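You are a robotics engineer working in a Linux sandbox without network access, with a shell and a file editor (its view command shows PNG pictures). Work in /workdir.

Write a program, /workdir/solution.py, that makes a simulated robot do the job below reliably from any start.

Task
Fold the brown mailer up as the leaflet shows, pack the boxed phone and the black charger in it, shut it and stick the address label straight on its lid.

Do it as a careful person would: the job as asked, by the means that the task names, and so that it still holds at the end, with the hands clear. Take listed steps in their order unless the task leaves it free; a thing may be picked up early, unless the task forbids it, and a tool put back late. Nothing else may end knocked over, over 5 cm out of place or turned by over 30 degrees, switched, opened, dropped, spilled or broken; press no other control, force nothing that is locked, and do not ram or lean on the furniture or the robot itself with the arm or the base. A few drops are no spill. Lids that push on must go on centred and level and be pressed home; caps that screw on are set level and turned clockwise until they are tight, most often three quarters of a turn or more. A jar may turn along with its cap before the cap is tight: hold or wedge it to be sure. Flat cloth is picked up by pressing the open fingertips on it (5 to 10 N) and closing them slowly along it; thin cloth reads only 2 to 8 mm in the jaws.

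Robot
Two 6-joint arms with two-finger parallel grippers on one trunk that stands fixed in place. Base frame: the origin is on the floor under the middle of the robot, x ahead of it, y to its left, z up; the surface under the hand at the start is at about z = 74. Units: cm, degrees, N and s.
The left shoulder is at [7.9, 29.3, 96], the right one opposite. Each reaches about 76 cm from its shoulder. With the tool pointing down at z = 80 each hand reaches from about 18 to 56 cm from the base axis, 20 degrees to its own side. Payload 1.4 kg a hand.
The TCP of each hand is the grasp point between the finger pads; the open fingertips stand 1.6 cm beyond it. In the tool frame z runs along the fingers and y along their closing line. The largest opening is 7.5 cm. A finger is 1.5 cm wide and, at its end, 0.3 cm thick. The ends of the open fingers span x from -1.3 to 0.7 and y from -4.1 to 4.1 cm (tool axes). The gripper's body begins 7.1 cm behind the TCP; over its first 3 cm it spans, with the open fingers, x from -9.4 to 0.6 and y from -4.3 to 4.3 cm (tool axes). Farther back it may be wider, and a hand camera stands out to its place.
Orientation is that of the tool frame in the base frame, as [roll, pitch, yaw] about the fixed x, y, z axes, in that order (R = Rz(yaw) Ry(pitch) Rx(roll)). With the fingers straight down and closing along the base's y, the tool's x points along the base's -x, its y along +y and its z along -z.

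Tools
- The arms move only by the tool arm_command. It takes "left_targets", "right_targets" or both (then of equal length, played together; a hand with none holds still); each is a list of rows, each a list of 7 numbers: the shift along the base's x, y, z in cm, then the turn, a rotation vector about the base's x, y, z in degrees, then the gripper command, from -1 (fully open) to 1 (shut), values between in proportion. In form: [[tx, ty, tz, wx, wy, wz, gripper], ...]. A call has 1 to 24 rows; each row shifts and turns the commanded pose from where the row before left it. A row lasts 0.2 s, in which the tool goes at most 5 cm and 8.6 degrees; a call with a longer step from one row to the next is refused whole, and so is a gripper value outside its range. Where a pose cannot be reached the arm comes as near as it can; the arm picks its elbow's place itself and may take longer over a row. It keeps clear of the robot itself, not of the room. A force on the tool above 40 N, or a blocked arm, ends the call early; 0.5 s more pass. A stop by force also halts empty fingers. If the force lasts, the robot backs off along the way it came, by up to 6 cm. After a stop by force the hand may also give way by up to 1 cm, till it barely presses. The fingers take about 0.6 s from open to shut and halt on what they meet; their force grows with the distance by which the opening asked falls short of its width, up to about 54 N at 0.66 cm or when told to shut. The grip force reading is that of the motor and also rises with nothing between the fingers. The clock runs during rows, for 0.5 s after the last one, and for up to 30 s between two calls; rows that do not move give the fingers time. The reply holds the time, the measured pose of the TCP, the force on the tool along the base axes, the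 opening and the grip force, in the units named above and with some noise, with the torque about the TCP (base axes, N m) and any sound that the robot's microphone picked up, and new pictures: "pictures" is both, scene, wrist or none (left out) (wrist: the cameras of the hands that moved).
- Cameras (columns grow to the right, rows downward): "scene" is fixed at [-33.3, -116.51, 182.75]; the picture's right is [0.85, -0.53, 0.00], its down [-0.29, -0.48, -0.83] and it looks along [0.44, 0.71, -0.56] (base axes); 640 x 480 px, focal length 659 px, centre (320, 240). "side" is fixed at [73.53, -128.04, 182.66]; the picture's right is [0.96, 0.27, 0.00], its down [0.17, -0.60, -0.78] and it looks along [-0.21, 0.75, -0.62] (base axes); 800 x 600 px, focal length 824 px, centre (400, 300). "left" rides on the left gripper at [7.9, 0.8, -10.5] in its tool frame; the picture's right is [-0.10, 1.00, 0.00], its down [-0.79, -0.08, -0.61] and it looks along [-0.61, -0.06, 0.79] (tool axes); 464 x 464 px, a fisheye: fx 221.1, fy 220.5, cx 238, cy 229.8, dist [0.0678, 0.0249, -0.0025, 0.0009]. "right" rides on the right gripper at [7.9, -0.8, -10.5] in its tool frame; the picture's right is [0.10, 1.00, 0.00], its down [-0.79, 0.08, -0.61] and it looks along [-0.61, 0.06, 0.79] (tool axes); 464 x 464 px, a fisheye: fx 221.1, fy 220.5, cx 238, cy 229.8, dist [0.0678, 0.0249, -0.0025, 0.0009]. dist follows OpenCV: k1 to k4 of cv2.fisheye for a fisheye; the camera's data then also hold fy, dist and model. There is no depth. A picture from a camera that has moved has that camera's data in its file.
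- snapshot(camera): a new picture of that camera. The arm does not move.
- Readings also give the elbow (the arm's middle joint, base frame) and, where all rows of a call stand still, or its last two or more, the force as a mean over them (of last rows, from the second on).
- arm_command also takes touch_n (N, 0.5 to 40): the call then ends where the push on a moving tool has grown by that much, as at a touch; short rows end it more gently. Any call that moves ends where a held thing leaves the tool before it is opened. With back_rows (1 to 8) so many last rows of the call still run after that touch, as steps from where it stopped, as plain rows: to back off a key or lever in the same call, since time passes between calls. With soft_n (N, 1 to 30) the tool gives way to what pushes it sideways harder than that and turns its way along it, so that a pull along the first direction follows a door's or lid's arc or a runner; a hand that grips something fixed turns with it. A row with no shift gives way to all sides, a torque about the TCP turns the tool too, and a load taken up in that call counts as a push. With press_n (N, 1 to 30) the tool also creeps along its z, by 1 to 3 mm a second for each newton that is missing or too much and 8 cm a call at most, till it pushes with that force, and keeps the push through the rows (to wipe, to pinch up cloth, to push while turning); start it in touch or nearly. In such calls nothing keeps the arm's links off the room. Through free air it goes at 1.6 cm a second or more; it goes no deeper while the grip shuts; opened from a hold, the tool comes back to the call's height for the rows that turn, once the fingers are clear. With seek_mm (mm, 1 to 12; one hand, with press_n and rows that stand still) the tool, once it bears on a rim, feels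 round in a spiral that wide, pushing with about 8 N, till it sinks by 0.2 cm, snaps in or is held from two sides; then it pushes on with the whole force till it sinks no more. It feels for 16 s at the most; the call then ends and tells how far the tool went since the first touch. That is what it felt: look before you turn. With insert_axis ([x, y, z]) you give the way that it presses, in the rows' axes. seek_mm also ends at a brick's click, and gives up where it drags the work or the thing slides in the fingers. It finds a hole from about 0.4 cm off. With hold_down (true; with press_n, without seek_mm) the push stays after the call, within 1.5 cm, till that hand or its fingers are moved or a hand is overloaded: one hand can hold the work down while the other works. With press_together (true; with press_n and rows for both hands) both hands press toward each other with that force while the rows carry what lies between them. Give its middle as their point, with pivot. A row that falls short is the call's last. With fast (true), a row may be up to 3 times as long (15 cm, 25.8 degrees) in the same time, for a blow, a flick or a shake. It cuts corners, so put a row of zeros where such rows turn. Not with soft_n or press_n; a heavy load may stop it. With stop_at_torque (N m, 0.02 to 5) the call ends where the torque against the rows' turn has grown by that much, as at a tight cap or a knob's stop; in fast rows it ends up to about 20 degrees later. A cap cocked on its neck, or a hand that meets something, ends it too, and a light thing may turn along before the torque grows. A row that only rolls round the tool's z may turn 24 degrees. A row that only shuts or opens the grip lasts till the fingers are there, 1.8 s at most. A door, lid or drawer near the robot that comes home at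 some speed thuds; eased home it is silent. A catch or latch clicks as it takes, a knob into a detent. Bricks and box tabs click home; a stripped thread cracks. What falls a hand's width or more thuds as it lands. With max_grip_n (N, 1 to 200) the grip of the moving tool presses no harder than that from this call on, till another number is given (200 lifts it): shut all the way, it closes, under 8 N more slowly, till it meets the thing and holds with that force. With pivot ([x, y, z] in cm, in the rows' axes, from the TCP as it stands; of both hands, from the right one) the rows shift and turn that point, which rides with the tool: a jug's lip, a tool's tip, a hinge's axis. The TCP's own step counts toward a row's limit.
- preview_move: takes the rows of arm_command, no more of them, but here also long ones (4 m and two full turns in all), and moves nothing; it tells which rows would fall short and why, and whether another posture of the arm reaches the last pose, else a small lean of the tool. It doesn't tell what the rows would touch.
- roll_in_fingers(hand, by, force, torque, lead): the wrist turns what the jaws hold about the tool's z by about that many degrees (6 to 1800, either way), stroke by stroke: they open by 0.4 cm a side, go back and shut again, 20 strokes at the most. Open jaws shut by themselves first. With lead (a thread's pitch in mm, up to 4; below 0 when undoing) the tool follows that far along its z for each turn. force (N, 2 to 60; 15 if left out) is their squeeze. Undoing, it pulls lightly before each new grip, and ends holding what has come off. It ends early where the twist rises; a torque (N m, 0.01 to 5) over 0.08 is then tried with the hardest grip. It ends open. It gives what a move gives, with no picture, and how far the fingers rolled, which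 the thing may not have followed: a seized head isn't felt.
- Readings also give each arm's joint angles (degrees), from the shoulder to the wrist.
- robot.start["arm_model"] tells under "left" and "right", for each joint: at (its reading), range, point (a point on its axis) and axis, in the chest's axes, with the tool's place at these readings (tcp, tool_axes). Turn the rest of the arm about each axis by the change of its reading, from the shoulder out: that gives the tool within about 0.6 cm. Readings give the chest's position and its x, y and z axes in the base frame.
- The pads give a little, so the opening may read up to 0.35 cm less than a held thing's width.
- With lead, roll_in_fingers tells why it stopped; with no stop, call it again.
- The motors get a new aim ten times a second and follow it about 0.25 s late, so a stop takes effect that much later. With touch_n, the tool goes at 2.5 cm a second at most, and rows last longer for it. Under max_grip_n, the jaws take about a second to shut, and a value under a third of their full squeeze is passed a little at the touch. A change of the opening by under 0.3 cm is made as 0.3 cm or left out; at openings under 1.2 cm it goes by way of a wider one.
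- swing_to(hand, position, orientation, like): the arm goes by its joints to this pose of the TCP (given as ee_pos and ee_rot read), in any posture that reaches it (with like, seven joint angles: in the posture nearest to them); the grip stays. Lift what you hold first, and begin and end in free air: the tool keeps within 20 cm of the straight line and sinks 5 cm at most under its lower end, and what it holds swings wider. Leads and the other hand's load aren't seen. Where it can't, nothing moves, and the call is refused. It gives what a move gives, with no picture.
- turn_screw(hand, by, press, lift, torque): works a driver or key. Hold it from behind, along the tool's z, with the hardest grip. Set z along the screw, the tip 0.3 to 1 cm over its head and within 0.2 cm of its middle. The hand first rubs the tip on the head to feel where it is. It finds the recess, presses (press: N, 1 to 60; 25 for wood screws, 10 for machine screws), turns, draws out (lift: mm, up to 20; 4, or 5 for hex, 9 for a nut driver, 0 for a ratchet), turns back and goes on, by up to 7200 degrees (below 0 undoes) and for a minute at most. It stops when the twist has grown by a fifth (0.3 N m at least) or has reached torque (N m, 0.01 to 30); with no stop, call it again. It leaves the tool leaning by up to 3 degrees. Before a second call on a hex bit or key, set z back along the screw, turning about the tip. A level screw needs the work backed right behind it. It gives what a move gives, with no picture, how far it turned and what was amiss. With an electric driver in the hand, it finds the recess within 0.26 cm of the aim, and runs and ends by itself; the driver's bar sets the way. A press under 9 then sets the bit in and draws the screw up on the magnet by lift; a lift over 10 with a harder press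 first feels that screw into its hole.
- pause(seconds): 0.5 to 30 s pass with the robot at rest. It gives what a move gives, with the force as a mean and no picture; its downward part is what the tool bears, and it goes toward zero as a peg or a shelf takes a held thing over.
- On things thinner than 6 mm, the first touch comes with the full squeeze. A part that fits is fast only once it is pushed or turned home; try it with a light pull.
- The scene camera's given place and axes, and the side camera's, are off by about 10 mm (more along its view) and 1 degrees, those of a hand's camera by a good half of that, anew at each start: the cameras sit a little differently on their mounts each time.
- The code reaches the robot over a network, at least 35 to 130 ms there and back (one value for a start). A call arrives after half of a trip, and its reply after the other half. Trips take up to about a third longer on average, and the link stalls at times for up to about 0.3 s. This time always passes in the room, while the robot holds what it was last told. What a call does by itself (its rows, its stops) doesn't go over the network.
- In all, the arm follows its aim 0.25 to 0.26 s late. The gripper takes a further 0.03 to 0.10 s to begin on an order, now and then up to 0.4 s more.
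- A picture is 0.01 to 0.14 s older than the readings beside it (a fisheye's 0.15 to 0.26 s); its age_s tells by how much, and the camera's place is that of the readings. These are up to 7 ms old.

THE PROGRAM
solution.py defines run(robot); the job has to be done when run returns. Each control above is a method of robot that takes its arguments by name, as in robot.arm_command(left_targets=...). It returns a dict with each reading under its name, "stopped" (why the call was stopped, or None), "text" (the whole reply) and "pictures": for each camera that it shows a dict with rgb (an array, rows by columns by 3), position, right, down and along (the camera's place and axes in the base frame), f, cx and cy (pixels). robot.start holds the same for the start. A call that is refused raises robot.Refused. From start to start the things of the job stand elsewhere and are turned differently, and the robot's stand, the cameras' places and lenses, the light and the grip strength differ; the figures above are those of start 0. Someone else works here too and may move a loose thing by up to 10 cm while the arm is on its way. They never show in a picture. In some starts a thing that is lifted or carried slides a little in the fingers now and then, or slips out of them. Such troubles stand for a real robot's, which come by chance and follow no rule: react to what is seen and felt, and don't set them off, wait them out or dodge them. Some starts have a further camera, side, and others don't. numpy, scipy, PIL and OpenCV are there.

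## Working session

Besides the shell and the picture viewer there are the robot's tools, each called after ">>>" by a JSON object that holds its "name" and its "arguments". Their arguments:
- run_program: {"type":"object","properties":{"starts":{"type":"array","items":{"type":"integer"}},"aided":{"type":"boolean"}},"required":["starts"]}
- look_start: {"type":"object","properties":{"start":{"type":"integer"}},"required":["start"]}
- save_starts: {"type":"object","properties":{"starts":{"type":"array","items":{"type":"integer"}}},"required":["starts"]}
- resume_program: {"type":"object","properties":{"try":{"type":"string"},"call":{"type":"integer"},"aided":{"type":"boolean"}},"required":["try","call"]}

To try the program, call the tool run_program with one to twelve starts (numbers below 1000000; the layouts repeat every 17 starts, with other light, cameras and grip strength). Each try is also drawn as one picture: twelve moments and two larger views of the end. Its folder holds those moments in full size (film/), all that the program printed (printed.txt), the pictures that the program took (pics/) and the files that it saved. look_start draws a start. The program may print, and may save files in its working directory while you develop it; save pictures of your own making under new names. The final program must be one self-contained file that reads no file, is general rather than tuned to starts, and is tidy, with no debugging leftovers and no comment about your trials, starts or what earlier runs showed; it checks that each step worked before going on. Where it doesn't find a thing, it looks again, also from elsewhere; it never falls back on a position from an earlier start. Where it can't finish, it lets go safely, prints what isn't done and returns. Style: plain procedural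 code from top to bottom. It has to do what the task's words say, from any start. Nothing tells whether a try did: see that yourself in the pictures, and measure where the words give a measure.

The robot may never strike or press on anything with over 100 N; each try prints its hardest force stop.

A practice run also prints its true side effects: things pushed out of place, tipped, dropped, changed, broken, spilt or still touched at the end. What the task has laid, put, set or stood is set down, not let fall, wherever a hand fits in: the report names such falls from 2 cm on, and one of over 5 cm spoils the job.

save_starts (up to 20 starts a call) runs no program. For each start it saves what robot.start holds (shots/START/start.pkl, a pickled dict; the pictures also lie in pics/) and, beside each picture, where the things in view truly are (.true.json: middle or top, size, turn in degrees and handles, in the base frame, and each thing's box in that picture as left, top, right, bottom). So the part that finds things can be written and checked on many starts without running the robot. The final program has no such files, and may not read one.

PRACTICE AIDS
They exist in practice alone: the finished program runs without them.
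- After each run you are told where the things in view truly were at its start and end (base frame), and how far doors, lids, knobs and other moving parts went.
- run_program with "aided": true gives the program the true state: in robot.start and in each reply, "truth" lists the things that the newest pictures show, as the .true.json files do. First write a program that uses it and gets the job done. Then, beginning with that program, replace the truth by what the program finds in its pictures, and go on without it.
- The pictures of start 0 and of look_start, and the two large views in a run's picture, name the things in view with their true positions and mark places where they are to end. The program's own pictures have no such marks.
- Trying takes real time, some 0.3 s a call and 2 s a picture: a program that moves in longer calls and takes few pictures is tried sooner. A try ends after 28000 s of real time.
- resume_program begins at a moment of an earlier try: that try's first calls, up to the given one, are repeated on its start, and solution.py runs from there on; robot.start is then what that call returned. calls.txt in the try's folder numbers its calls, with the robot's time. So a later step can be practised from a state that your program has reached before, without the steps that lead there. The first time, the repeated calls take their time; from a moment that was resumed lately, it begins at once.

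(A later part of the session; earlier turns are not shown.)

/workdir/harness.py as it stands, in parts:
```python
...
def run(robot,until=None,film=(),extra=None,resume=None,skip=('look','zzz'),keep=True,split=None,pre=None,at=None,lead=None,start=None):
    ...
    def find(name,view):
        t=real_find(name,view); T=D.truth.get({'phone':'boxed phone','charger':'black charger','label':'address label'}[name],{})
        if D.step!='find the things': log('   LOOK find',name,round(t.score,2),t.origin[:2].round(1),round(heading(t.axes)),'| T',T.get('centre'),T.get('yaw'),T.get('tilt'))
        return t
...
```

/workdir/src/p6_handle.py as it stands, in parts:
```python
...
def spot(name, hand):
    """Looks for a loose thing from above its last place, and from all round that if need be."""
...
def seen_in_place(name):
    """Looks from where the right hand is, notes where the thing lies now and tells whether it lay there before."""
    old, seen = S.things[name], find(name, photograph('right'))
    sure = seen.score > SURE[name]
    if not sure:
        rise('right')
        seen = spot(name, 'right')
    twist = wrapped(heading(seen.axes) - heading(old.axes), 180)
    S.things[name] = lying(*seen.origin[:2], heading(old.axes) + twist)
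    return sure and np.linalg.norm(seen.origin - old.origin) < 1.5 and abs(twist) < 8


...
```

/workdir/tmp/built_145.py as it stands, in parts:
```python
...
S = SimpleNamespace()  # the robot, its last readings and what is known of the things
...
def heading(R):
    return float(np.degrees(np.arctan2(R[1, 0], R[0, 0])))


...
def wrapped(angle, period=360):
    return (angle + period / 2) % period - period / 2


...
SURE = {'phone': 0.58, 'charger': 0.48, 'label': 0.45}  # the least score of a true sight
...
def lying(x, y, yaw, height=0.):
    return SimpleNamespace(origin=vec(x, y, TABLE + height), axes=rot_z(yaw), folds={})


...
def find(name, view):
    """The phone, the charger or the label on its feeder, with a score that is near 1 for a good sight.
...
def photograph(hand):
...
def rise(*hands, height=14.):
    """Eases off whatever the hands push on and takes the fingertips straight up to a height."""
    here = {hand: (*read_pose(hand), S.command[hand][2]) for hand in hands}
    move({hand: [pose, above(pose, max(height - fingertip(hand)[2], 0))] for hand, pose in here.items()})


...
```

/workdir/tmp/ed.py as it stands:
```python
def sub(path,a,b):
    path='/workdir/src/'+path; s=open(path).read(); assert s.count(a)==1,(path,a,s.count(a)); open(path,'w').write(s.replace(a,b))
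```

>>> {"name": "run_program", "arguments": {"starts": [191,198,202,207,205,216,218,204], "aided": true}}

```text
start 191: the program ran to its end; ended at 110 s after 83 calls; force stops 0; side effects: none; picture: runs/146_start191/film.png
truly, at the start (base frame, cm): brown mailer middle [25.9, 9.7, 74.1], turned -110.0 degrees; boxed phone middle [54.1, -16.9, 74.8], turned 173.0 degrees; brown mailer inside top [26.3, 9.6, 74.3], turned -110.0 degrees; black charger middle [34.3, -19.4, 75.0], turned 178.0 degrees; address label middle [46.2, 37.6, 81.5], turned -73.0 degrees; key mat middle [36.9, -54.5, 78.7], turned -90.0 degrees; inner frame middle [39.8, -54.5, 78.1], turned -90.0 degrees; front cover middle [39.8, -54.5, 78.2], turned -90.0 degrees; phone body middle [39.8, -54.5, 77.4], turned -90.0 degrees; brown mailer left wall top middle [31.5, 25.4, 74.1], turned to 0.0 degrees (shut 90.0, open 0.0); brown mailer left outer wall middle [30.3, 22.1, 74.1], turned to -0.0 degrees (shut 90.0, open 0.0); brown mailer left inner wall middle [32.7, 28.8, 74.1], turned to 0.0 degrees (shut 90.0, open 0.0); new display middle [42.8, -54.5, 77.9], turned -90.0 degrees; brown mailer left back ear middle [37.9, 18.1, 74.1], turned to 0.0 degrees (shut 90.0, open 0.0); brown mailer left front ear middle [21.9, 23.8, 74.1], turned to -0.0 degrees (shut 90.0, open 0.0); brown mailer left lid wing middle [45.8, 14.4, 74.1], turned to 0.0 degrees (shut 90.0, open 0.0)
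truly, at the end (base frame, cm): brown mailer middle [25.9, 9.7, 74.1], turned -110.0 degrees; boxed phone middle [34.6, -30.9, 75.0], turned 179.0 degrees; brown mailer inside top [26.3, 9.6, 74.3], turned -110.0 degrees; black charger middle [48.1, -27.2, 75.0], turned 179.0 degrees; address label middle [46.2, 37.6, 81.5], turned -73.0 degrees; brown mailer left inner wall middle [32.7, 28.8, 74.1], turned to 0.0 degrees (shut 90.0, open 0.0); brown mailer left wall top middle [31.5, 25.4, 74.1], turned to 0.0 degrees (shut 90.0, open 0.0); label feeder middle [49.7, 38.7, 77.7], turned -73.0 degrees; brown mailer left outer wall middle [30.3, 22.1, 74.1], turned to -0.0 degrees (shut 90.0, open 0.0); brown mailer left back ear middle [37.9, 18.1, 74.1], turned to 0.0 degrees (shut 90.0, open 0.0); key mat middle [36.9, -54.5, 78.7], turned -90.0 degrees; inner frame middle [39.8, -54.5, 78.1], turned -90.0 degrees; front cover middle [39.8, -54.5, 78.2], turned -90.0 degrees; phone body middle [39.8, -54.5, 77.4], turned -90.0 degrees; brown mailer left front ear middle [21.9, 23.8, 74.1], turned to -0.0 degrees (shut 90.0, open 0.0); new display middle [42.8, -54.5, 77.9], turned -90.0 degrees
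truly, parts that move: brown mailer left wall top turns from 90 (shut) to 0 (open) degrees: 0 at the start, 0 to 0 on the way, 0 at the end; brown mailer left outer wall turns from 90 (shut) to 0 (open) degrees: -0 at the start, -0 to -0 on the way, -0 at the end; brown mailer left inner wall turns from 90 (shut) to 0 (open) degrees: 0 at the start, 0 to 0 on the way, 0 at the end; brown mailer left back ear turns from 90 (shut) to 0 (open) degrees: 0 at the start, 0 to 0 on the way, 0 at the end; brown mailer left front ear turns from 90 (shut) to 0 (open) degrees: -0 at the start, -0 to -0 on the way, -0 at the end; brown mailer left lid wing turns from 90 (shut) to 0 (open) degrees: 0 at the start, 0 to 0 on the way, 0 at the end; brown mailer back wall turns from 90 (shut) to 0 (open) degrees: -0 at the start, -0 to -0 on the way, -0 at the end; brown mailer right lid wing turns from 90 (shut) to 0 (open) degrees: 0 at the start, 0 to 0 on the way, 0 at the end
end picks M(25.9,9.7,-20,t0)

start 198: the program ran to its end; ended at 118 s after 83 calls; force stops 0; side effects: none; picture: runs/146_start198/film.png
truly, at the start (base frame, cm): brown mailer middle [45.9, 8.8, 74.1], turned -107.0 degrees; boxed phone middle [67.7, -13.9, 74.8], turned -147.0 degrees; brown mailer inside top [46.3, 8.7, 74.3], turned -107.0 degrees; black charger middle [52.8, -20.3, 75.0], turned -20.0 degrees; address label middle [57.2, 43.9, 81.5], turned -72.0 degrees; brown mailer front wall middle [37.7, 11.3, 74.1], turned to 0.0 degrees (shut 90.0, open 0.0); brown mailer left front ear middle [41.2, 22.6, 74.1], turned to -0.0 degrees (shut 90.0, open 0.0); brown mailer right front ear middle [34.3, -0.1, 74.1], turned to -0.0 degrees (shut 90.0, open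 0.0); key mat middle [51.9, -54.5, 78.7], turned -90.0 degrees; brown mailer left outer wall middle [49.7, 21.3, 74.1], turned to -0.0 degrees (shut 90.0, open 0.0); inner frame middle [54.7, -54.5, 78.1], turned -90.0 degrees; brown mailer right outer wall middle [42.1, -3.7, 74.1], turned to -0.0 degrees (shut 90.0, open 0.0); brown mailer left wall top middle [50.8, 24.8, 74.1], turned to 0.0 degrees (shut 90.0, open 0.0); front cover middle [54.8, -54.5, 78.2], turned -90.0 degrees; phone body middle [54.8, -54.5, 77.4], turned -90.0 degrees; brown mailer right wall top middle [41.1, -7.2, 74.1], turned to 0.0 degrees (shut 90.0, open 0.0)
truly, at the end (base frame, cm): brown mailer middle [45.9, 8.8, 74.1], turned -107.0 degrees; boxed phone middle [38.3, -36.8, 75.0], turned -178.0 degrees; brown mailer inside top [46.3, 8.7, 74.3], turned -107.0 degrees; black charger middle [49.9, -27.9, 75.0], turned 0.0 degrees; address label middle [57.2, 43.9, 81.5], turned -72.0 degrees; brown mailer left front ear middle [41.2, 22.6, 74.1], turned to -0.0 degrees (shut 90.0, open 0.0); key mat middle [51.9, -54.5, 78.7], turned -90.0 degrees; inner frame middle [54.7, -54.5, 78.1], turned -90.0 degrees; brown mailer left inner wall middle [51.8, 28.2, 74.1], turned to 0.0 degrees (shut 90.0, open 0.0); brown mailer left wall top middle [50.8, 24.8, 74.1], turned to 0.0 degrees (shut 90.0, open 0.0); front cover middle [54.8, -54.5, 78.2], turned -90.0 degrees; phone body middle [54.8, -54.5, 77.4], turned -90.0 degrees; brown mailer left outer wall middle [49.7, 21.3, 74.1], turned to -0.0 degrees (shut 90.0, open 0.0); new display middle [57.8, -54.5, 77.9], turned -90.0 degrees; brown mailer front wall middle [37.7, 11.3, 74.1], turned to 0.0 degrees (shut 90.0, open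 0.0); brown mailer right inner wall middle [40.1, -10.5, 74.1], turned to 0.0 degrees (shut 90.0, open 0.0)
truly, parts that move: brown mailer front wall turns from 90 (shut) to 0 (open) degrees: 0 at the start, 0 to 0 on the way, 0 at the end; brown mailer left front ear turns from 90 (shut) to 0 (open) degrees: -0 at the start, -0 to -0 on the way, -0 at the end; brown mailer right front ear turns from 90 (shut) to 0 (open) degrees: -0 at the start, -0 to -0 on the way, -0 at the end; brown mailer left outer wall turns from 90 (shut) to 0 (open) degrees: -0 at the start, -0 to -0 on the way, -0 at the end; brown mailer right outer wall turns from 90 (shut) to 0 (open) degrees: -0 at the start, -0 to -0 on the way, -0 at the end; brown mailer left wall top turns from 90 (shut) to 0 (open) degrees: 0 at the start, 0 to 0 on the way, 0 at the end; brown mailer right wall top turns from 90 (shut) to 0 (open) degrees: 0 at the start, 0 to 0 on the way, 0 at the end; brown mailer right inner wall turns from 90 (shut) to 0 (open) degrees: 0 at the start, 0 to 0 on the way, 0 at the end
end picks M(45.9,8.8,-17,t0)

start 202: the program ran to its end; ended at 118 s after 83 calls; force stops 0; side effects: none; picture: runs/146_start202/film.png
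truly, at the start (base frame, cm): brown mailer middle [33.0, 4.4, 74.1], turned -82.0 degrees; boxed phone middle [38.9, -33.0, 74.8], turned 105.0 degrees; brown mailer inside top [33.4, 4.5, 74.3], turned -82.0 degrees; black charger middle [48.0, -11.4, 75.0], turned 57.0 degrees; address label middle [44.2, 27.1, 81.5], turned -80.0 degrees; brown mailer right wall top middle [35.3, -12.1, 74.1], turned to 0.0 degrees (shut 90.0, open 0.0); brown mailer right outer wall middle [34.8, -8.5, 74.1], turned to -0.0 degrees (shut 90.0, open 0.0); brown mailer right front ear middle [26.2, -8.5, 74.1], turned to -0.0 degrees (shut 90.0, open 0.0); brown mailer right inner wall middle [35.7, -15.6, 74.1], turned to 0.0 degrees (shut 90.0, open 0.0); brown mailer left outer wall middle [31.2, 17.4, 74.1], turned to -0.0 degrees (shut 90.0, open 0.0); brown mailer left wall top middle [30.7, 21.0, 74.1], turned to 0.0 degrees (shut 90.0, open 0.0); brown mailer left front ear middle [22.9, 15.1, 74.1], turned to -0.0 degrees (shut 90.0, open 0.0); brown mailer right back ear middle [43.0, -6.2, 74.1], turned to 0.0 degrees (shut 90.0, open 0.0); brown mailer left inner wall middle [30.2, 24.5, 74.1], turned to 0.0 degrees (shut 90.0, open 0.0); brown mailer left back ear middle [39.8, 17.4, 74.1], turned to 0.0 degrees (shut 90.0, open 0.0); brown mailer front wall middle [24.4, 3.3, 74.1], turned to 0.0 degrees (shut 90.0, open 0.0)
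truly, at the end (base frame, cm): brown mailer middle [33.0, 4.4, 74.1], turned -82.0 degrees; boxed phone middle [34.1, -35.8, 74.8], turned 0.0 degrees; brown mailer inside top [33.4, 4.5, 74.3], turned -82.0 degrees; black charger middle [47.8, -28.7, 75.0], turned 0.0 degrees; address label middle [44.2, 27.1, 81.5], turned -80.0 degrees; label feeder middle [47.8, 27.7, 77.7], turned -80.0 degrees; brown mailer left inner wall middle [30.2, 24.5, 74.1], turned to 0.0 degrees (shut 90.0, open 0.0); brown mailer left wall top middle [30.7, 21.0, 74.1], turned to 0.0 degrees (shut 90.0, open 0.0); brown mailer right inner wall middle [35.7, -15.6, 74.1], turned to 0.0 degrees (shut 90.0, open 0.0); brown mailer left outer wall middle [31.2, 17.4, 74.1], turned to -0.0 degrees (shut 90.0, open 0.0); brown mailer left back ear middle [39.8, 17.4, 74.1], turned to 0.0 degrees (shut 90.0, open 0.0); brown mailer right wall top middle [35.3, -12.1, 74.1], turned to 0.0 degrees (shut 90.0, open 0.0); brown mailer left lid wing middle [48.5, 17.8, 74.1], turned to 0.0 degrees (shut 90.0, open 0.0); brown mailer left front ear middle [22.9, 15.1, 74.1], turned to -0.0 degrees (shut 90.0, open 0.0); key mat middle [36.9, -64.5, 78.7], turned -90.0 degrees; brown mailer right outer wall middle [34.8, -8.5, 74.1], turned to -0.0 degrees (shut 90.0, open 0.0)
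truly, parts that move: brown mailer right wall top turns from 90 (shut) to 0 (open) degrees: 0 at the start, 0 to 0 on the way, 0 at the end; brown mailer right outer wall turns from 90 (shut) to 0 (open) degrees: -0 at the start, -0 to -0 on the way, -0 at the end; brown mailer right front ear turns from 90 (shut) to 0 (open) degrees: -0 at the start, -0 to -0 on the way, -0 at the end; brown mailer right inner wall turns from 90 (shut) to 0 (open) degrees: 0 at the start, 0 to 0 on the way, 0 at the end; brown mailer left outer wall turns from 90 (shut) to 0 (open) degrees: -0 at the start, -0 to -0 on the way, -0 at the end; brown mailer left wall top turns from 90 (shut) to 0 (open) degrees: 0 at the start, 0 to 0 on the way, 0 at the end; brown mailer left front ear turns from 90 (shut) to 0 (open) degrees: -0 at the start, -0 to -0 on the way, -0 at the end; brown mailer right back ear turns from 90 (shut) to 0 (open) degrees: 0 at the start, 0 to 0 on the way, 0 at the end
end picks M(33.0,4.4,8,t0)

start 207: the program ran to its end; ended at 121 s after 83 calls; force stops 0; side effects: none; picture: runs/146_start207/film.png
truly, at the start (base frame, cm): brown mailer middle [29.4, 2.7, 74.1], turned -102.0 degrees; boxed phone middle [33.7, -42.2, 75.0], turned -68.0 degrees; brown mailer inside top [29.8, 2.6, 74.3], turned -102.0 degrees; black charger middle [33.6, -27.9, 75.0], turned 81.0 degrees; address label middle [50.4, 32.7, 81.5], turned -66.0 degrees; brown mailer front wall middle [21.0, 4.5, 74.1], turned to 0.0 degrees (shut 90.0, open 0.0); brown mailer left front ear middle [23.5, 16.1, 74.1], turned to -0.0 degrees (shut 90.0, open 0.0); brown mailer left outer wall middle [32.1, 15.5, 74.1], turned to -0.0 degrees (shut 90.0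, open 0.0); brown mailer right inner wall middle [25.2, -17.0, 74.1], turned to 0.0 degrees (shut 90.0, open 0.0); brown mailer back wall middle [37.9, 0.9, 74.1], turned to -0.0 degrees (shut 90.0, open 0.0); brown mailer left wall top middle [32.9, 19.0, 74.1], turned to 0.0 degrees (shut 90.0, open 0.0); brown mailer right wall top middle [25.9, -13.6, 74.1], turned to 0.0 degrees (shut 90.0, open 0.0); brown mailer left back ear middle [40.2, 12.6, 74.1], turned to 0.0 degrees (shut 90.0, open 0.0); brown mailer right back ear middle [35.2, -10.7, 74.1], turned to 0.0 degrees (shut 90.0, open 0.0); brown mailer right front ear middle [18.6, -7.1, 74.1], turned to -0.0 degrees (shut 90.0, open 0.0); brown mailer right outer wall middle [26.7, -10.1, 74.1], turned to -0.0 degrees (shut 90.0, open 0.0)
truly, at the end (base frame, cm): brown mailer middle [29.4, 2.7, 74.1], turned -102.0 degrees; boxed phone middle [38.8, -39.2, 75.0], turned -1.0 degrees; brown mailer inside top [29.8, 2.6, 74.3], turned -102.0 degrees; black charger middle [44.0, -30.0, 75.0], turned 0.0 degrees; address label middle [50.4, 32.7, 81.5], turned -66.0 degrees; brown mailer left inner wall middle [33.6, 22.5, 74.1], turned to 0.0 degrees (shut 90.0, open 0.0); brown mailer left wall top middle [32.9, 19.0, 74.1], turned to 0.0 degrees (shut 90.0, open 0.0); label feeder middle [53.8, 34.2, 77.7], turned -66.0 degrees; brown mailer left outer wall middle [32.1, 15.5, 74.1], turned to -0.0 degrees (shut 90.0, open 0.0); key mat middle [36.9, -64.5, 78.7], turned -90.0 degrees; front cover middle [39.8, -64.5, 78.2], turned -90.0 degrees; inner frame middle [39.7, -64.5, 78.1], turned -90.0 degrees; new display middle [42.8, -64.5, 77.9], turned -90.0 degrees; phone body middle [39.8, -64.5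, 77.4], turned -90.0 degrees; brown mailer left front ear middle [23.5, 16.1, 74.1], turned to -0.0 degrees (shut 90.0, open 0.0); brown mailer left back ear middle [40.2, 12.6, 74.1], turned to 0.0 degrees (shut 90.0, open 0.0)
truly, parts that move: brown mailer front wall turns from 90 (shut) to 0 (open) degrees: 0 at the start, 0 to 0 on the way, 0 at the end; brown mailer left front ear turns from 90 (shut) to 0 (open) degrees: -0 at the start, -0 to -0 on the way, -0 at the end; brown mailer left outer wall turns from 90 (shut) to 0 (open) degrees: -0 at the start, -0 to -0 on the way, -0 at the end; brown mailer right inner wall turns from 90 (shut) to 0 (open) degrees: 0 at the start, 0 to 0 on the way, 0 at the end; brown mailer back wall turns from 90 (shut) to 0 (open) degrees: -0 at the start, -0 to -0 on the way, -0 at the end; brown mailer left wall top turns from 90 (shut) to 0 (open) degrees: 0 at the start, 0 to 0 on the way, 0 at the end; brown mailer right wall top turns from 90 (shut) to 0 (open) degrees: 0 at the start, 0 to 0 on the way, 0 at the end; brown mailer left back ear turns from 90 (shut) to 0 (open) degrees: 0 at the start, 0 to 0 on the way, 0 at the end
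end picks M(29.4,2.7,-12,t0)

start 205: the program ran to its end; ended at 143 s after 107 calls; force stops 0; side effects: none; picture: runs/146_start205/film.png
truly, at the start (base frame, cm): brown mailer middle [42.8, -1.6, 74.1], turned -113.0 degrees; boxed phone middle [70.6, -26.2, 74.8], turned -13.0 degrees; brown mailer inside top [43.2, -1.8, 74.3], turned -113.0 degrees; black charger middle [51.1, -29.2, 75.0], turned -120.0 degrees; address label middle [57.8, 30.5, 81.5], turned -52.0 degrees; key mat middle [51.9, -64.5, 78.7], turned -90.0 degrees; inner frame middle [54.7, -64.5, 78.1], turned -90.0 degrees; brown mailer front wall middle [34.9, 1.8, 74.1], turned to 0.0 degrees (shut 90.0, open 0.0); brown mailer left front ear middle [39.7, 12.7, 74.1], turned to -0.0 degrees (shut 90.0, open 0.0); front cover middle [54.8, -64.5, 78.2], turned -90.0 degrees; phone body middle [54.8, -64.5, 77.4], turned -90.0 degrees; new display middle [57.8, -64.5, 77.9], turned -90.0 degrees; brown mailer right front ear middle [30.3, -9.2, 74.1], turned to -0.0 degrees (shut 90.0, open 0.0); cracked display middle [45.8, -80.5, 75.8], turned -90.0 degrees; brown mailer left outer wall middle [48.0, 10.4, 74.1], turned to -0.0 degrees (shut 90.0, open 0.0); display rest middle [45.8, -80.5, 74.9], turned -90.0 degrees
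truly, at the end (base frame, cm): brown mailer middle [42.8, -1.6, 74.1], turned -113.0 degrees; boxed phone middle [38.2, -40.0, 75.0], turned -3.0 degrees; brown mailer inside top [43.2, -1.8, 74.3], turned -113.0 degrees; black charger middle [43.1, -30.5, 75.0], turned 178.0 degrees; address label middle [57.8, 30.5, 81.5], turned -52.0 degrees; brown mailer right inner wall middle [34.9, -20.2, 74.1], turned to 0.0 degrees (shut 90.0, open 0.0); brown mailer right wall top middle [36.2, -17.0, 74.1], turned to 0.0 degrees (shut 90.0, open 0.0); brown mailer left front ear middle [39.7, 12.7, 74.1], turned to -0.0 degrees (shut 90.0, open 0.0); brown mailer left inner wall middle [50.8, 16.9, 74.1], turned to 0.0 degrees (shut 90.0, open 0.0); brown mailer left wall top middle [49.4, 13.7, 74.1], turned to 0.0 degrees (shut 90.0, open 0.0); brown mailer right back ear middle [46.0, -15.9, 74.1], turned to 0.0 degrees (shut 90.0, open 0.0); label feeder middle [60.7, 32.7, 77.7], turned -52.0 degrees; brown mailer right outer wall middle [37.7, -13.7, 74.1], turned to -0.0 degrees (shut 90.0, open 0.0); brown mailer left outer wall middle [48.0, 10.4, 74.1], turned to -0.0 degrees (shut 90.0, open 0.0); key mat middle [51.9, -64.5, 78.7], turned -90.0 degrees; brown mailer right lid wing middle [54.2, -18.6, 74.1], turned to 0.0 degrees (shut 90.0, open 0.0)
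truly, parts that move: brown mailer front wall turns from 90 (shut) to 0 (open) degrees: 0 at the start, 0 to 0 on the way, 0 at the end; brown mailer left front ear turns from 90 (shut) to 0 (open) degrees: -0 at the start, -0 to -0 on the way, -0 at the end; brown mailer right front ear turns from 90 (shut) to 0 (open) degrees: -0 at the start, -0 to -0 on the way, -0 at the end; brown mailer left outer wall turns from 90 (shut) to 0 (open) degrees: -0 at the start, -0 to -0 on the way, -0 at the end; brown mailer right wall top turns from 90 (shut) to 0 (open) degrees: 0 at the start, 0 to 0 on the way, 0 at the end; brown mailer right inner wall turns from 90 (shut) to 0 (open) degrees: 0 at the start, 0 to 0 on the way, 0 at the end; brown mailer right outer wall turns from 90 (shut) to 0 (open) degrees: -0 at the start, -0 to -0 on the way, -0 at the end; brown mailer right back ear turns from 90 (shut) to 0 (open) degrees: 0 at the start, 0 to 0 on the way, 0 at the end
end picks M(42.8,-1.6,-23,t0)

start 216: the program ran to its end; ended at 114 s after 87 calls; force stops 0; side effects: none; picture: runs/146_start216/film.png
truly, at the start (base frame, cm): brown mailer middle [25.9, 6.7, 74.1], turned -105.0 degrees; boxed phone middle [37.2, -20.5, 74.8], turned 160.0 degrees; brown mailer inside top [26.3, 6.6, 74.3], turned -105.0 degrees; black charger middle [22.2, -23.7, 75.0], turned 88.0 degrees; address label middle [40.1, 47.1, 81.5], turned -98.0 degrees; brown mailer right back ear middle [31.1, -7.0, 74.1], turned to 0.0 degrees (shut 90.0, open 0.0); brown mailer left back ear middle [37.2, 16.0, 74.1], turned to 0.0 degrees (shut 90.0, open 0.0); brown mailer left outer wall middle [29.3, 19.4, 74.1], turned to -0.0 degrees (shut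 90.0, open 0.0); brown mailer right lid wing middle [39.6, -8.4, 74.1], turned to 0.0 degrees (shut 90.0, open 0.0); brown mailer left wall top middle [30.2, 22.8, 74.1], turned to 0.0 degrees (shut 90.0, open 0.0); brown mailer right outer wall middle [22.6, -6.0, 74.1], turned to -0.0 degrees (shut 90.0, open 0.0); brown mailer left inner wall middle [31.1, 26.2, 74.1], turned to 0.0 degrees (shut 90.0, open 0.0); brown mailer left lid wing middle [45.3, 13.0, 74.1], turned to 0.0 degrees (shut 90.0, open 0.0); brown mailer right wall top middle [21.6, -9.4, 74.1], turned to 0.0 degrees (shut 90.0, open 0.0); brown mailer right inner wall middle [20.7, -12.8, 74.1], turned to 0.0 degrees (shut 90.0, open 0.0); brown mailer back wall middle [34.3, 4.5, 74.1], turned to -0.0 degrees (shut 90.0, open 0.0)
truly, at the end (base frame, cm): brown mailer middle [25.9, 6.7, 74.1], turned -105.0 degrees; boxed phone middle [35.8, -30.6, 75.0], turned -180.0 degrees; brown mailer inside top [26.3, 6.6, 74.3], turned -105.0 degrees; black charger middle [50.0, -27.1, 75.0], turned 0.0 degrees; address label middle [40.1, 47.1, 81.5], turned -98.0 degrees; brown mailer left inner wall middle [31.1, 26.2, 74.1], turned to 0.0 degrees (shut 90.0, open 0.0); brown mailer left wall top middle [30.2, 22.8, 74.1], turned to 0.0 degrees (shut 90.0, open 0.0); label feeder middle [43.7, 46.5, 77.7], turned -98.0 degrees; brown mailer left outer wall middle [29.3, 19.4, 74.1], turned to -0.0 degrees (shut 90.0, open 0.0); key mat middle [36.9, -54.5, 78.7], turned -90.0 degrees; brown mailer left back ear middle [37.2, 16.0, 74.1], turned to 0.0 degrees (shut 90.0, open 0.0); inner frame middle [39.7, -54.5, 78.1], turned -90.0 degrees; front cover middle [39.8, -54.5, 78.2], turned -90.0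 degrees; phone body middle [39.8, -54.5, 77.4], turned -90.0 degrees; brown mailer right lid wing middle [39.6, -8.4, 74.1], turned to 0.0 degrees (shut 90.0, open 0.0); new display middle [42.8, -54.5, 77.9], turned -90.0 degrees
truly, parts that move: brown mailer right back ear turns from 90 (shut) to 0 (open) degrees: 0 at the start, 0 to 0 on the way, 0 at the end; brown mailer left back ear turns from 90 (shut) to 0 (open) degrees: 0 at the start, 0 to 0 on the way, 0 at the end; brown mailer left outer wall turns from 90 (shut) to 0 (open) degrees: -0 at the start, -0 to -0 on the way, -0 at the end; brown mailer right lid wing turns from 90 (shut) to 0 (open) degrees: 0 at the start, 0 to 0 on the way, 0 at the end; brown mailer left wall top turns from 90 (shut) to 0 (open) degrees: 0 at the start, 0 to 0 on the way, 0 at the end; brown mailer right outer wall turns from 90 (shut) to 0 (open) degrees: -0 at the start, -0 to -0 on the way, -0 at the end; brown mailer left inner wall turns from 90 (shut) to 0 (open) degrees: 0 at the start, 0 to 0 on the way, 0 at the end; brown mailer left lid wing turns from 90 (shut) to 0 (open) degrees: 0 at the start, 0 to 0 on the way, 0 at the end
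end picks M(25.9,6.7,-15,t0)

start 218: the program ran to its end; ended at 109 s after 83 calls; force stops 0; side effects: none; picture: runs/146_start218/film.png
truly, at the start (base frame, cm): brown mailer middle [43.2, 16.4, 74.1], turned -66.0 degrees; boxed phone middle [59.5, -8.5, 74.8], turned -133.0 degrees; brown mailer inside top [43.6, 16.6, 74.3], turned -66.0 degrees; black charger middle [43.8, -17.0, 75.0], turned -5.0 degrees; address label middle [36.5, 49.3, 81.5], turned -97.0 degrees; brown mailer left front ear middle [30.6, 23.7, 74.1], turned to -0.0 degrees (shut 90.0, open 0.0); brown mailer left outer wall middle [37.8, 28.3, 74.1], turned to -0.0 degrees (shut 90.0, open 0.0); brown mailer right front ear middle [40.3, 2.1, 74.1], turned to -0.0 degrees (shut 90.0, open 0.0); brown mailer left wall top middle [36.4, 31.6, 74.1], turned to 0.0 degrees (shut 90.0, open 0.0); brown mailer front wall middle [35.4, 12.9, 74.1], turned to 0.0 degrees (shut 90.0, open 0.0); brown mailer left inner wall middle [34.9, 34.8, 74.1], turned to 0.0 degrees (shut 90.0, open 0.0); brown mailer left back ear middle [46.1, 30.7, 74.1], turned to 0.0 degrees (shut 90.0, open 0.0); brown mailer right outer wall middle [48.6, 4.5, 74.1], turned to -0.0 degrees (shut 90.0, open 0.0); brown mailer back wall middle [51.1, 20.0, 74.1], turned to -0.0 degrees (shut 90.0, open 0.0); brown mailer right wall top middle [50.1, 1.2, 74.1], turned to 0.0 degrees (shut 90.0, open 0.0); brown mailer right inner wall middle [51.5, -2.0, 74.1], turned to 0.0 degrees (shut 90.0, open 0.0)
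truly, at the end (base frame, cm): brown mailer middle [43.2, 16.4, 74.1], turned -66.0 degrees; boxed phone middle [44.3, -31.4, 75.0], turned -179.0 degrees; brown mailer inside top [43.6, 16.6, 74.3], turned -66.0 degrees; black charger middle [51.3, -22.6, 75.0], turned 1.0 degrees; address label middle [36.5, 49.3, 81.5], turned -97.0 degrees; key mat middle [46.9, -49.5, 78.7], turned -90.0 degrees; brown mailer left wall top middle [36.4, 31.6, 74.1], turned to 0.0 degrees (shut 90.0, open 0.0); inner frame middle [49.8, -49.5, 78.1], turned -90.0 degrees; brown mailer left outer wall middle [37.8, 28.3, 74.1], turned to -0.0 degrees (shut 90.0, open 0.0); brown mailer left inner wall middle [34.9, 34.8, 74.1], turned to 0.0 degrees (shut 90.0, open 0.0); front cover middle [49.8, -49.5, 78.2], turned -90.0 degrees; phone body middle [49.8, -49.5, 77.4], turned -90.0 degrees; brown mailer left front ear middle [30.6, 23.7, 74.1], turned to -0.0 degrees (shut 90.0, open 0.0); new display middle [52.8, -49.5, 77.9], turned -90.0 degrees; brown mailer left back ear middle [46.1, 30.7, 74.1], turned to 0.0 degrees (shut 90.0, open 0.0); label feeder middle [40.1, 48.8, 77.7], turned -97.0 degrees
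truly, parts that move: brown mailer left front ear turns from 90 (shut) to 0 (open) degrees: -0 at the start, -0 to -0 on the way, -0 at the end; brown mailer left outer wall turns from 90 (shut) to 0 (open) degrees: -0 at the start, -0 to -0 on the way, -0 at the end; brown mailer right front ear turns from 90 (shut) to 0 (open) degrees: -0 at the start, -0 to -0 on the way, -0 at the end; brown mailer left wall top turns from 90 (shut) to 0 (open) degrees: 0 at the start, 0 to 0 on the way, 0 at the end; brown mailer front wall turns from 90 (shut) to 0 (open) degrees: 0 at the start, 0 to 0 on the way, 0 at the end; brown mailer left inner wall turns from 90 (shut) to 0 (open) degrees: 0 at the start, 0 to 0 on the way, 0 at the end; brown mailer left back ear turns from 90 (shut) to 0 (open) degrees: 0 at the start, 0 to 0 on the way, 0 at the end; brown mailer right outer wall turns from 90 (shut) to 0 (open) degrees: -0 at the start, -0 to -0 on the way, -0 at the end
end picks M(43.2,16.4,24,t0)

start 204: the program ran to its end; ended at 114 s after 83 calls; force stops 0; side effects: none; picture: runs/146_start204/film.png
truly, at the start (base frame, cm): brown mailer middle [36.8, 4.6, 74.1], turned -67.0 degrees; boxed phone middle [41.8, -31.6, 74.8], turned -22.0 degrees; brown mailer inside top [37.1, 4.8, 74.3], turned -67.0 degrees; black charger middle [25.6, -16.5, 75.0], turned -101.0 degrees; address label middle [35.1, 44.9, 81.5], turned -98.0 degrees; brown mailer right front ear middle [33.5, -9.6, 74.1], turned to -0.0 degrees (shut 90.0, open 0.0); brown mailer left outer wall middle [31.7, 16.7, 74.1], turned to -0.0 degrees (shut 90.0, open 0.0); brown mailer left wall top middle [30.3, 20.0, 74.1], turned to 0.0 degrees (shut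 90.0, open 0.0); brown mailer left back ear middle [40.0, 18.9, 74.1], turned to 0.0 degrees (shut 90.0, open 0.0); brown mailer left inner wall middle [29.0, 23.3, 74.1], turned to 0.0 degrees (shut 90.0, open 0.0); brown mailer right outer wall middle [41.8, -7.4, 74.1], turned to -0.0 degrees (shut 90.0, open 0.0); brown mailer front wall middle [28.8, 1.3, 74.1], turned to 0.0 degrees (shut 90.0, open 0.0); brown mailer right wall top middle [43.2, -10.8, 74.1], turned to 0.0 degrees (shut 90.0, open 0.0); brown mailer left front ear middle [24.3, 12.3, 74.1], turned to -0.0 degrees (shut 90.0, open 0.0); brown mailer right inner wall middle [44.6, -14.0, 74.1], turned to 0.0 degrees (shut 90.0, open 0.0); brown mailer left lid wing middle [48.3, 21.5, 74.1], turned to 0.0 degrees (shut 90.0, open 0.0)
truly, at the end (base frame, cm): brown mailer middle [36.8, 4.6, 74.1], turned -67.0 degrees; boxed phone middle [36.7, -31.1, 74.8], turned -1.0 degrees; brown mailer inside top [37.1, 4.8, 74.3], turned -67.0 degrees; black charger middle [48.8, -24.7, 75.0], turned 178.0 degrees; address label middle [35.1, 44.9, 81.5], turned -98.0 degrees; label feeder middle [38.7, 44.4, 77.7], turned -98.0 degrees; brown mailer left inner wall middle [29.0, 23.3, 74.1], turned to 0.0 degrees (shut 90.0, open 0.0); brown mailer right inner wall middle [44.6, -14.0, 74.1], turned to 0.0 degrees (shut 90.0, open 0.0); brown mailer left wall top middle [30.3, 20.0, 74.1], turned to 0.0 degrees (shut 90.0, open 0.0); brown mailer left back ear middle [40.0, 18.9, 74.1], turned to 0.0 degrees (shut 90.0, open 0.0); brown mailer left outer wall middle [31.7, 16.7, 74.1], turned to -0.0 degrees (shut 90.0, open 0.0); brown mailer right front ear middle [33.5, -9.6, 74.1], turned to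 -0.0 degrees (shut 90.0, open 0.0); brown mailer right wall top middle [43.2, -10.8, 74.1], turned to 0.0 degrees (shut 90.0, open 0.0); brown mailer left lid wing middle [48.3, 21.5, 74.1], turned to 0.0 degrees (shut 90.0, open 0.0); brown mailer right outer wall middle [41.8, -7.4, 74.1], turned to -0.0 degrees (shut 90.0, open 0.0); brown mailer left front ear middle [24.3, 12.3, 74.1], turned to -0.0 degrees (shut 90.0, open 0.0)
truly, parts that move: brown mailer right front ear turns from 90 (shut) to 0 (open) degrees: -0 at the start, -0 to -0 on the way, -0 at the end; brown mailer left outer wall turns from 90 (shut) to 0 (open) degrees: -0 at the start, -0 to -0 on the way, -0 at the end; brown mailer left wall top turns from 90 (shut) to 0 (open) degrees: 0 at the start, 0 to 0 on the way, 0 at the end; brown mailer left back ear turns from 90 (shut) to 0 (open) degrees: 0 at the start, 0 to 0 on the way, 0 at the end; brown mailer left inner wall turns from 90 (shut) to 0 (open) degrees: 0 at the start, 0 to 0 on the way, 0 at the end; brown mailer right outer wall turns from 90 (shut) to 0 (open) degrees: -0 at the start, -0 to -0 on the way, -0 at the end; brown mailer front wall turns from 90 (shut) to 0 (open) degrees: 0 at the start, 0 to 0 on the way, 0 at the end; brown mailer right wall top turns from 90 (shut) to 0 (open) degrees: 0 at the start, 0 to 0 on the way, 0 at the end
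end picks M(36.8,4.6,23,t0)
```

```bash
cd /workdir; for d in runs/146_start*; do echo "== $d"; sed -n '/^SET/,$p' $d/log.txt | grep -E "LOOK|TROUBLE|STOP|draw_nearer" | sed 's/   LOOK find //' | cut -c1-100; done
```

```text
== runs/146_start191
charger 0.76 [ 34.3 -19.5] 0 | T [34.3, -19.4, 75.0] 178.0 0
charger 0.82 [ 34.3 -19.6] -1 | T [34.3, -19.4, 75.0] 178.0 0
charger 0.72 [ 34.2 -19.6] -1 | T [34.3, -19.4, 75.0] 178.0 0
phone 0.89 [ 53.6 -16.8] -7 | T [54.1, -16.9, 74.8] 173.0 0
phone 0.9 [ 53.5 -16.9] -7 | T [54.1, -16.9, 74.8] 173.0 0
phone 0.87 [ 53.4 -16.8] -7 | T [54.1, -16.9, 74.8] 173.0 0
== runs/146_start198
charger 0.7 [ 51.5 -21.4] -18 | T [52.8, -20.3, 75.0] -20.0 0
charger 0.82 [ 51.4 -21.6] -22 | T [52.8, -20.3, 75.0] -20.0 0
charger 0.76 [ 51.3 -21.5] -22 | T [52.8, -20.3, 75.0] -20.0 0
phone 0.88 [ 67.7 -15.8] 31 | T [67.7, -13.9, 74.8] -147.0 0
phone 0.87 [ 67.6 -15.9] 31 | T [67.7, -13.9, 74.8] -147.0 0
phone 0.86 [ 67.6 -15.5] 31 | T [67.7, -13.9, 74.8] -147.0 0
== runs/146_start202
charger 0.75 [ 48.2 -11.9] 57 | T [48.0, -11.4, 75.0] 57.0 0
charger 0.81 [ 48.5 -11.9] 57 | T [48.0, -11.4, 75.0] 57.0 0
charger 0.79 [ 48.4 -11.7] 57 | T [48.0, -11.4, 75.0] 57.0 0
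phone 0.92 [ 39.6 -32.9] -74 | T [38.9, -33.0, 74.8] 105.0 0
phone 0.9 [ 39.7 -32.9] -74 | T [38.9, -33.0, 74.8] 105.0 0
phone 0.86 [ 39.7 -32.7] -74 | T [38.9, -33.0, 74.8] 105.0 0
== runs/146_start204
charger 0.77 [ 25.8 -15.7] -100 | T [25.6, -16.5, 75.0] -101.0 0
charger 0.79 [ 25.8 -15.6] -101 | T [25.6, -16.5, 75.0] -101.0 0
charger 0.72 [ 25.7 -15.5] -101 | T [25.6, -16.5, 75.0] -101.0 0
phone 0.88 [ 41.7 -31.9] -23 | T [41.8, -31.6, 74.8] -22.0 0
phone 0.83 [ 41.7 -31.7] -22 | T [41.8, -31.6, 74.8] -22.0 0
phone 0.83 [ 41.7 -31.9] -23 | T [41.8, -31.6, 74.8] -22.0 0
== runs/146_start205
charger 0.76 [ 51.6 -27.3] 64 | T [51.1, -29.2, 75.0] -120.0 0
charger 0.83 [ 51.9 -27.3] 61 | T [51.1, -29.2, 75.0] -120.0 0
charger 0.78 [ 51.9 -27.2] 61 | T [51.1, -29.2, 75.0] -120.0 0
phone 0.89 [ 70.9 -24.4] -11 | T [70.6, -26.2, 74.8] -13.0 0
phone 0.84 [ 71.2 -24.4] -11 | T [70.6, -26.2, 74.8] -13.0 0
phone 0.5 [ 71.8 -24.8] -10 | T [70.6, -26.2, 74.8] -13.0 0
phone 0.89 [ 70.9 -24.6] -11 | T [70.6, -26.2, 74.8] -13.0 0
phone 0.84 [ 71.2 -24.4] -11 | T [70.6, -26.2, 74.8] -13.0 0
phone 0.51 [ 71.7 -24.8] -10 | T [70.6, -26.2, 74.8] -13.0 0
phone 0.89 [ 70.9 -24.6] -11 | T [70.6, -26.2, 74.8] -13.0 0
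phone 0.85 [ 71.1 -24.4] -11 | T [70.6, -26.2, 74.8] -13.0 0
phone 0.49 [ 71.9 -24.8] -10 | T [70.6, -26.2, 74.8] -13.0 0
phone 0.89 [ 71.  -24.6] -11 | T [70.6, -26.2, 74.8] -13.0 0
phone 0.84 [ 71.2 -24.4] -11 | T [70.6, -26.2, 74.8] -13.0 0
phone 0.5 [ 71.8 -24.8] -10 | T [70.6, -26.2, 74.8] -13.0 0
phone 0.88 [ 71.2 -24.6] -11 | T [70.6, -26.2, 74.8] -13.0 0
== runs/146_start207
charger 0.69 [ 34.3 -28.8] -96 | T [33.6, -27.9, 75.0] 81.0 0
charger 0.8 [ 34.5 -28.8] -99 | T [33.6, -27.9, 75.0] 81.0 0
charger 0.74 [ 34.5 -28.7] -99 | T [33.6, -27.9, 75.0] 81.0 0
phone 0.92 [ 34.5 -42.1] -67 | T [33.7, -42.2, 75.0] -68.0 0
phone 0.88 [ 34.5 -42.3] -67 | T [33.7, -42.2, 75.0] -68.0 0
phone 0.87 [ 34.5 -42.3] -67 | T [33.7, -42.2, 75.0] -68.0 0
== runs/146_start216
charger 0.83 [ 21.4 -24.9] -92 | T [22.2, -23.7, 75.0] 88.0 0
charger 0.66 [ 21.2 -24.6] -94 | T [22.2, -23.7, 75.0] 88.0 0
charger 0.52 [ 21.  -24.8] -92 | T [22.2, -23.7, 75.0] 88.0 0
phone 0.91 [ 36.6 -20.9] -21 | T [37.2, -20.5, 74.8] 160.0 0
phone 0.9 [ 36.5 -21. ] -21 | T [37.2, -20.5, 74.8] 160.0 0
phone 0.79 [ 32.7 -26.1] -24 | T [33.5, -25.7, 74.8] 157.0 0
phone 0.89 [ 32.7 -26.1] -24 | T [33.5, -25.7, 74.8] 157.0 0
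phone 0.86 [ 32.6 -26.1] -24 | T [33.5, -25.7, 74.8] 157.0 0
== runs/146_start218
charger 0.77 [ 42.5 -17.3] -6 | T [43.8, -17.0, 75.0] -5.0 0
charger 0.8 [ 42.5 -17.4] -5 | T [43.8, -17.0, 75.0] -5.0 0
charger 0.76 [ 42.5 -17.4] -6 | T [43.8, -17.0, 75.0] -5.0 0
phone 0.9 [59.3 -9. ] 46 | T [59.5, -8.5, 74.8] -133.0 0
phone 0.88 [59.2 -9. ] 46 | T [59.5, -8.5, 74.8] -133.0 0
phone 0.83 [59.1 -8.7] 46 | T [59.5, -8.5, 74.8] -133.0 0
```

```bash
cd /workdir/tmp; python - <<'E'
from ed import sub
sub('p6_handle.py', '''    """Looks from where the right hand is, notes where the thing lies now and tells whether it lay there before."""
    old, seen = S.things[name], find(name, photograph('right'))
    sure = seen.score > SURE[name]
    if not sure:
        rise('right')
        seen = spot(name, 'right')
    twist = wrapped(heading(seen.axes) - heading(old.axes), 180)
    S.things[name] = lying(*seen.origin[:2], heading(old.axes) + twist)
    return sure and np.linalg.norm(seen.origin - old.origin) < 1.5 and abs(twist) < 8
''', '''    """Looks from where the right hand is, notes where the thing lies and tells whether that is as before.
    From close by only a part of it may show; that is enough to confirm its place."""
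    def twist(thing):
        return wrapped(heading(thing.axes) - heading(old.axes), 180)

    old, seen = S.things[name], find(name, photograph('right'))
    same = np.linalg.norm(seen.origin - old.origin) < 1.5 and abs(twist(seen)) < 8
    if seen.score < SURE[name]:
        seen = old if same else spot(name, 'right')
    S.things[name] = lying(*seen.origin[:2], heading(old.axes) + twist(seen))
    return same
''')
E
cd /workdir; python build.py && cp solution.py tmp/built_147.py; awk 'length>120' solution.py; python -c "import ast;ast.parse(open('solution.py').read())"; diff tmp/built_145.py solution.py
```

```text
1971 lines
1014a1015,1028
> def seen_in_place(name):
>     """Looks from where the right hand is, notes where the thing lies and tells whether that is as before.
>     From close by only a part of it may show; that is enough to confirm its place."""
>     def twist(thing):
>         return wrapped(heading(thing.axes) - heading(old.axes), 180)
> 
>     old, seen = S.things[name], find(name, photograph('right'))
>     same = np.linalg.norm(seen.origin - old.origin) < 1.5 and abs(twist(seen)) < 8
>     if seen.score < SURE[name]:
>         seen = old if same else spot(name, 'right')
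>     S.things[name] = lying(*seen.origin[:2], heading(old.axes) + twist(seen))
>     return same
> 
> 
1016,1017c1030,1032
<     """Grips the phone or the charger across its width and lifts it a little; returns the grasp."""
<     thing = spot(name, 'right')
---
>     """Grips the phone or the charger across its width and lifts it a little; returns the grasp.
>     The hand keeps the thing in view on its way down and starts over if that has moved."""
>     spot(name, 'right')
1022c1037
<         pose = grasp_pose(thing, grasp, OPEN)
---
>         pose = grasp_pose(S.things[name], grasp, OPEN)
1024,1031c1039,1043
<         seen = find(name, photograph('right'))
<         S.things[name] = seen if seen.score > SURE[name] else spot(name, 'right')
<         change = np.linalg.norm(S.things[name].origin - thing.origin)
<         twist = wrapped(heading(S.things[name].axes) - heading(thing.axes), 180)
<         thing = S.things[name] = lying(*S.things[name].origin[:2], heading(thing.axes) + twist)
<         if change < 1.5 and abs(twist) < 8 and seen.score > SURE[name]:
<             break
<     pose = grasp_pose(thing, grasp, OPEN)
---
>         if seen_in_place(name):
>             travel({'right': [above(grasp_pose(S.things[name], grasp, OPEN), 4)]})
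>             if seen_in_place(name):
>                 break
>     thing, pose = S.things[name], grasp_pose(S.things[name], grasp, OPEN)
1775,1776c1787,1788
< def over_lid(u, v, height, push=0.):
<     return aim('right', (u, v, HEIGHT + height), lean(-4, 18), OUT, force=-UP * push)
---
> def over_lid(u, v, height, push=0., leaning=(-4, 18)):
>     return aim('right', (u, v, HEIGHT + height), lean(*leaning), OUT, force=-UP * push)
1859a1872
>     """The hand leans well over, so that the arm is not at full stretch at the label's far side."""
1861,1862c1874,1876
<         go('right', over_lid(u, v, 2), over_lid(u, v, 0), over_lid(u, v, 0, 8), speed=1, rest=2)
<         go('right', over_lid(u, v, 0), over_lid(u, v, 2), speed=1.5)
---
>         at = partial(over_lid, u, v, leaning=(4, 24))
>         go('right', at(2), at(0), at(0, 8), speed=1, rest=2)
>         go('right', at(0), at(2), speed=1.5)
```

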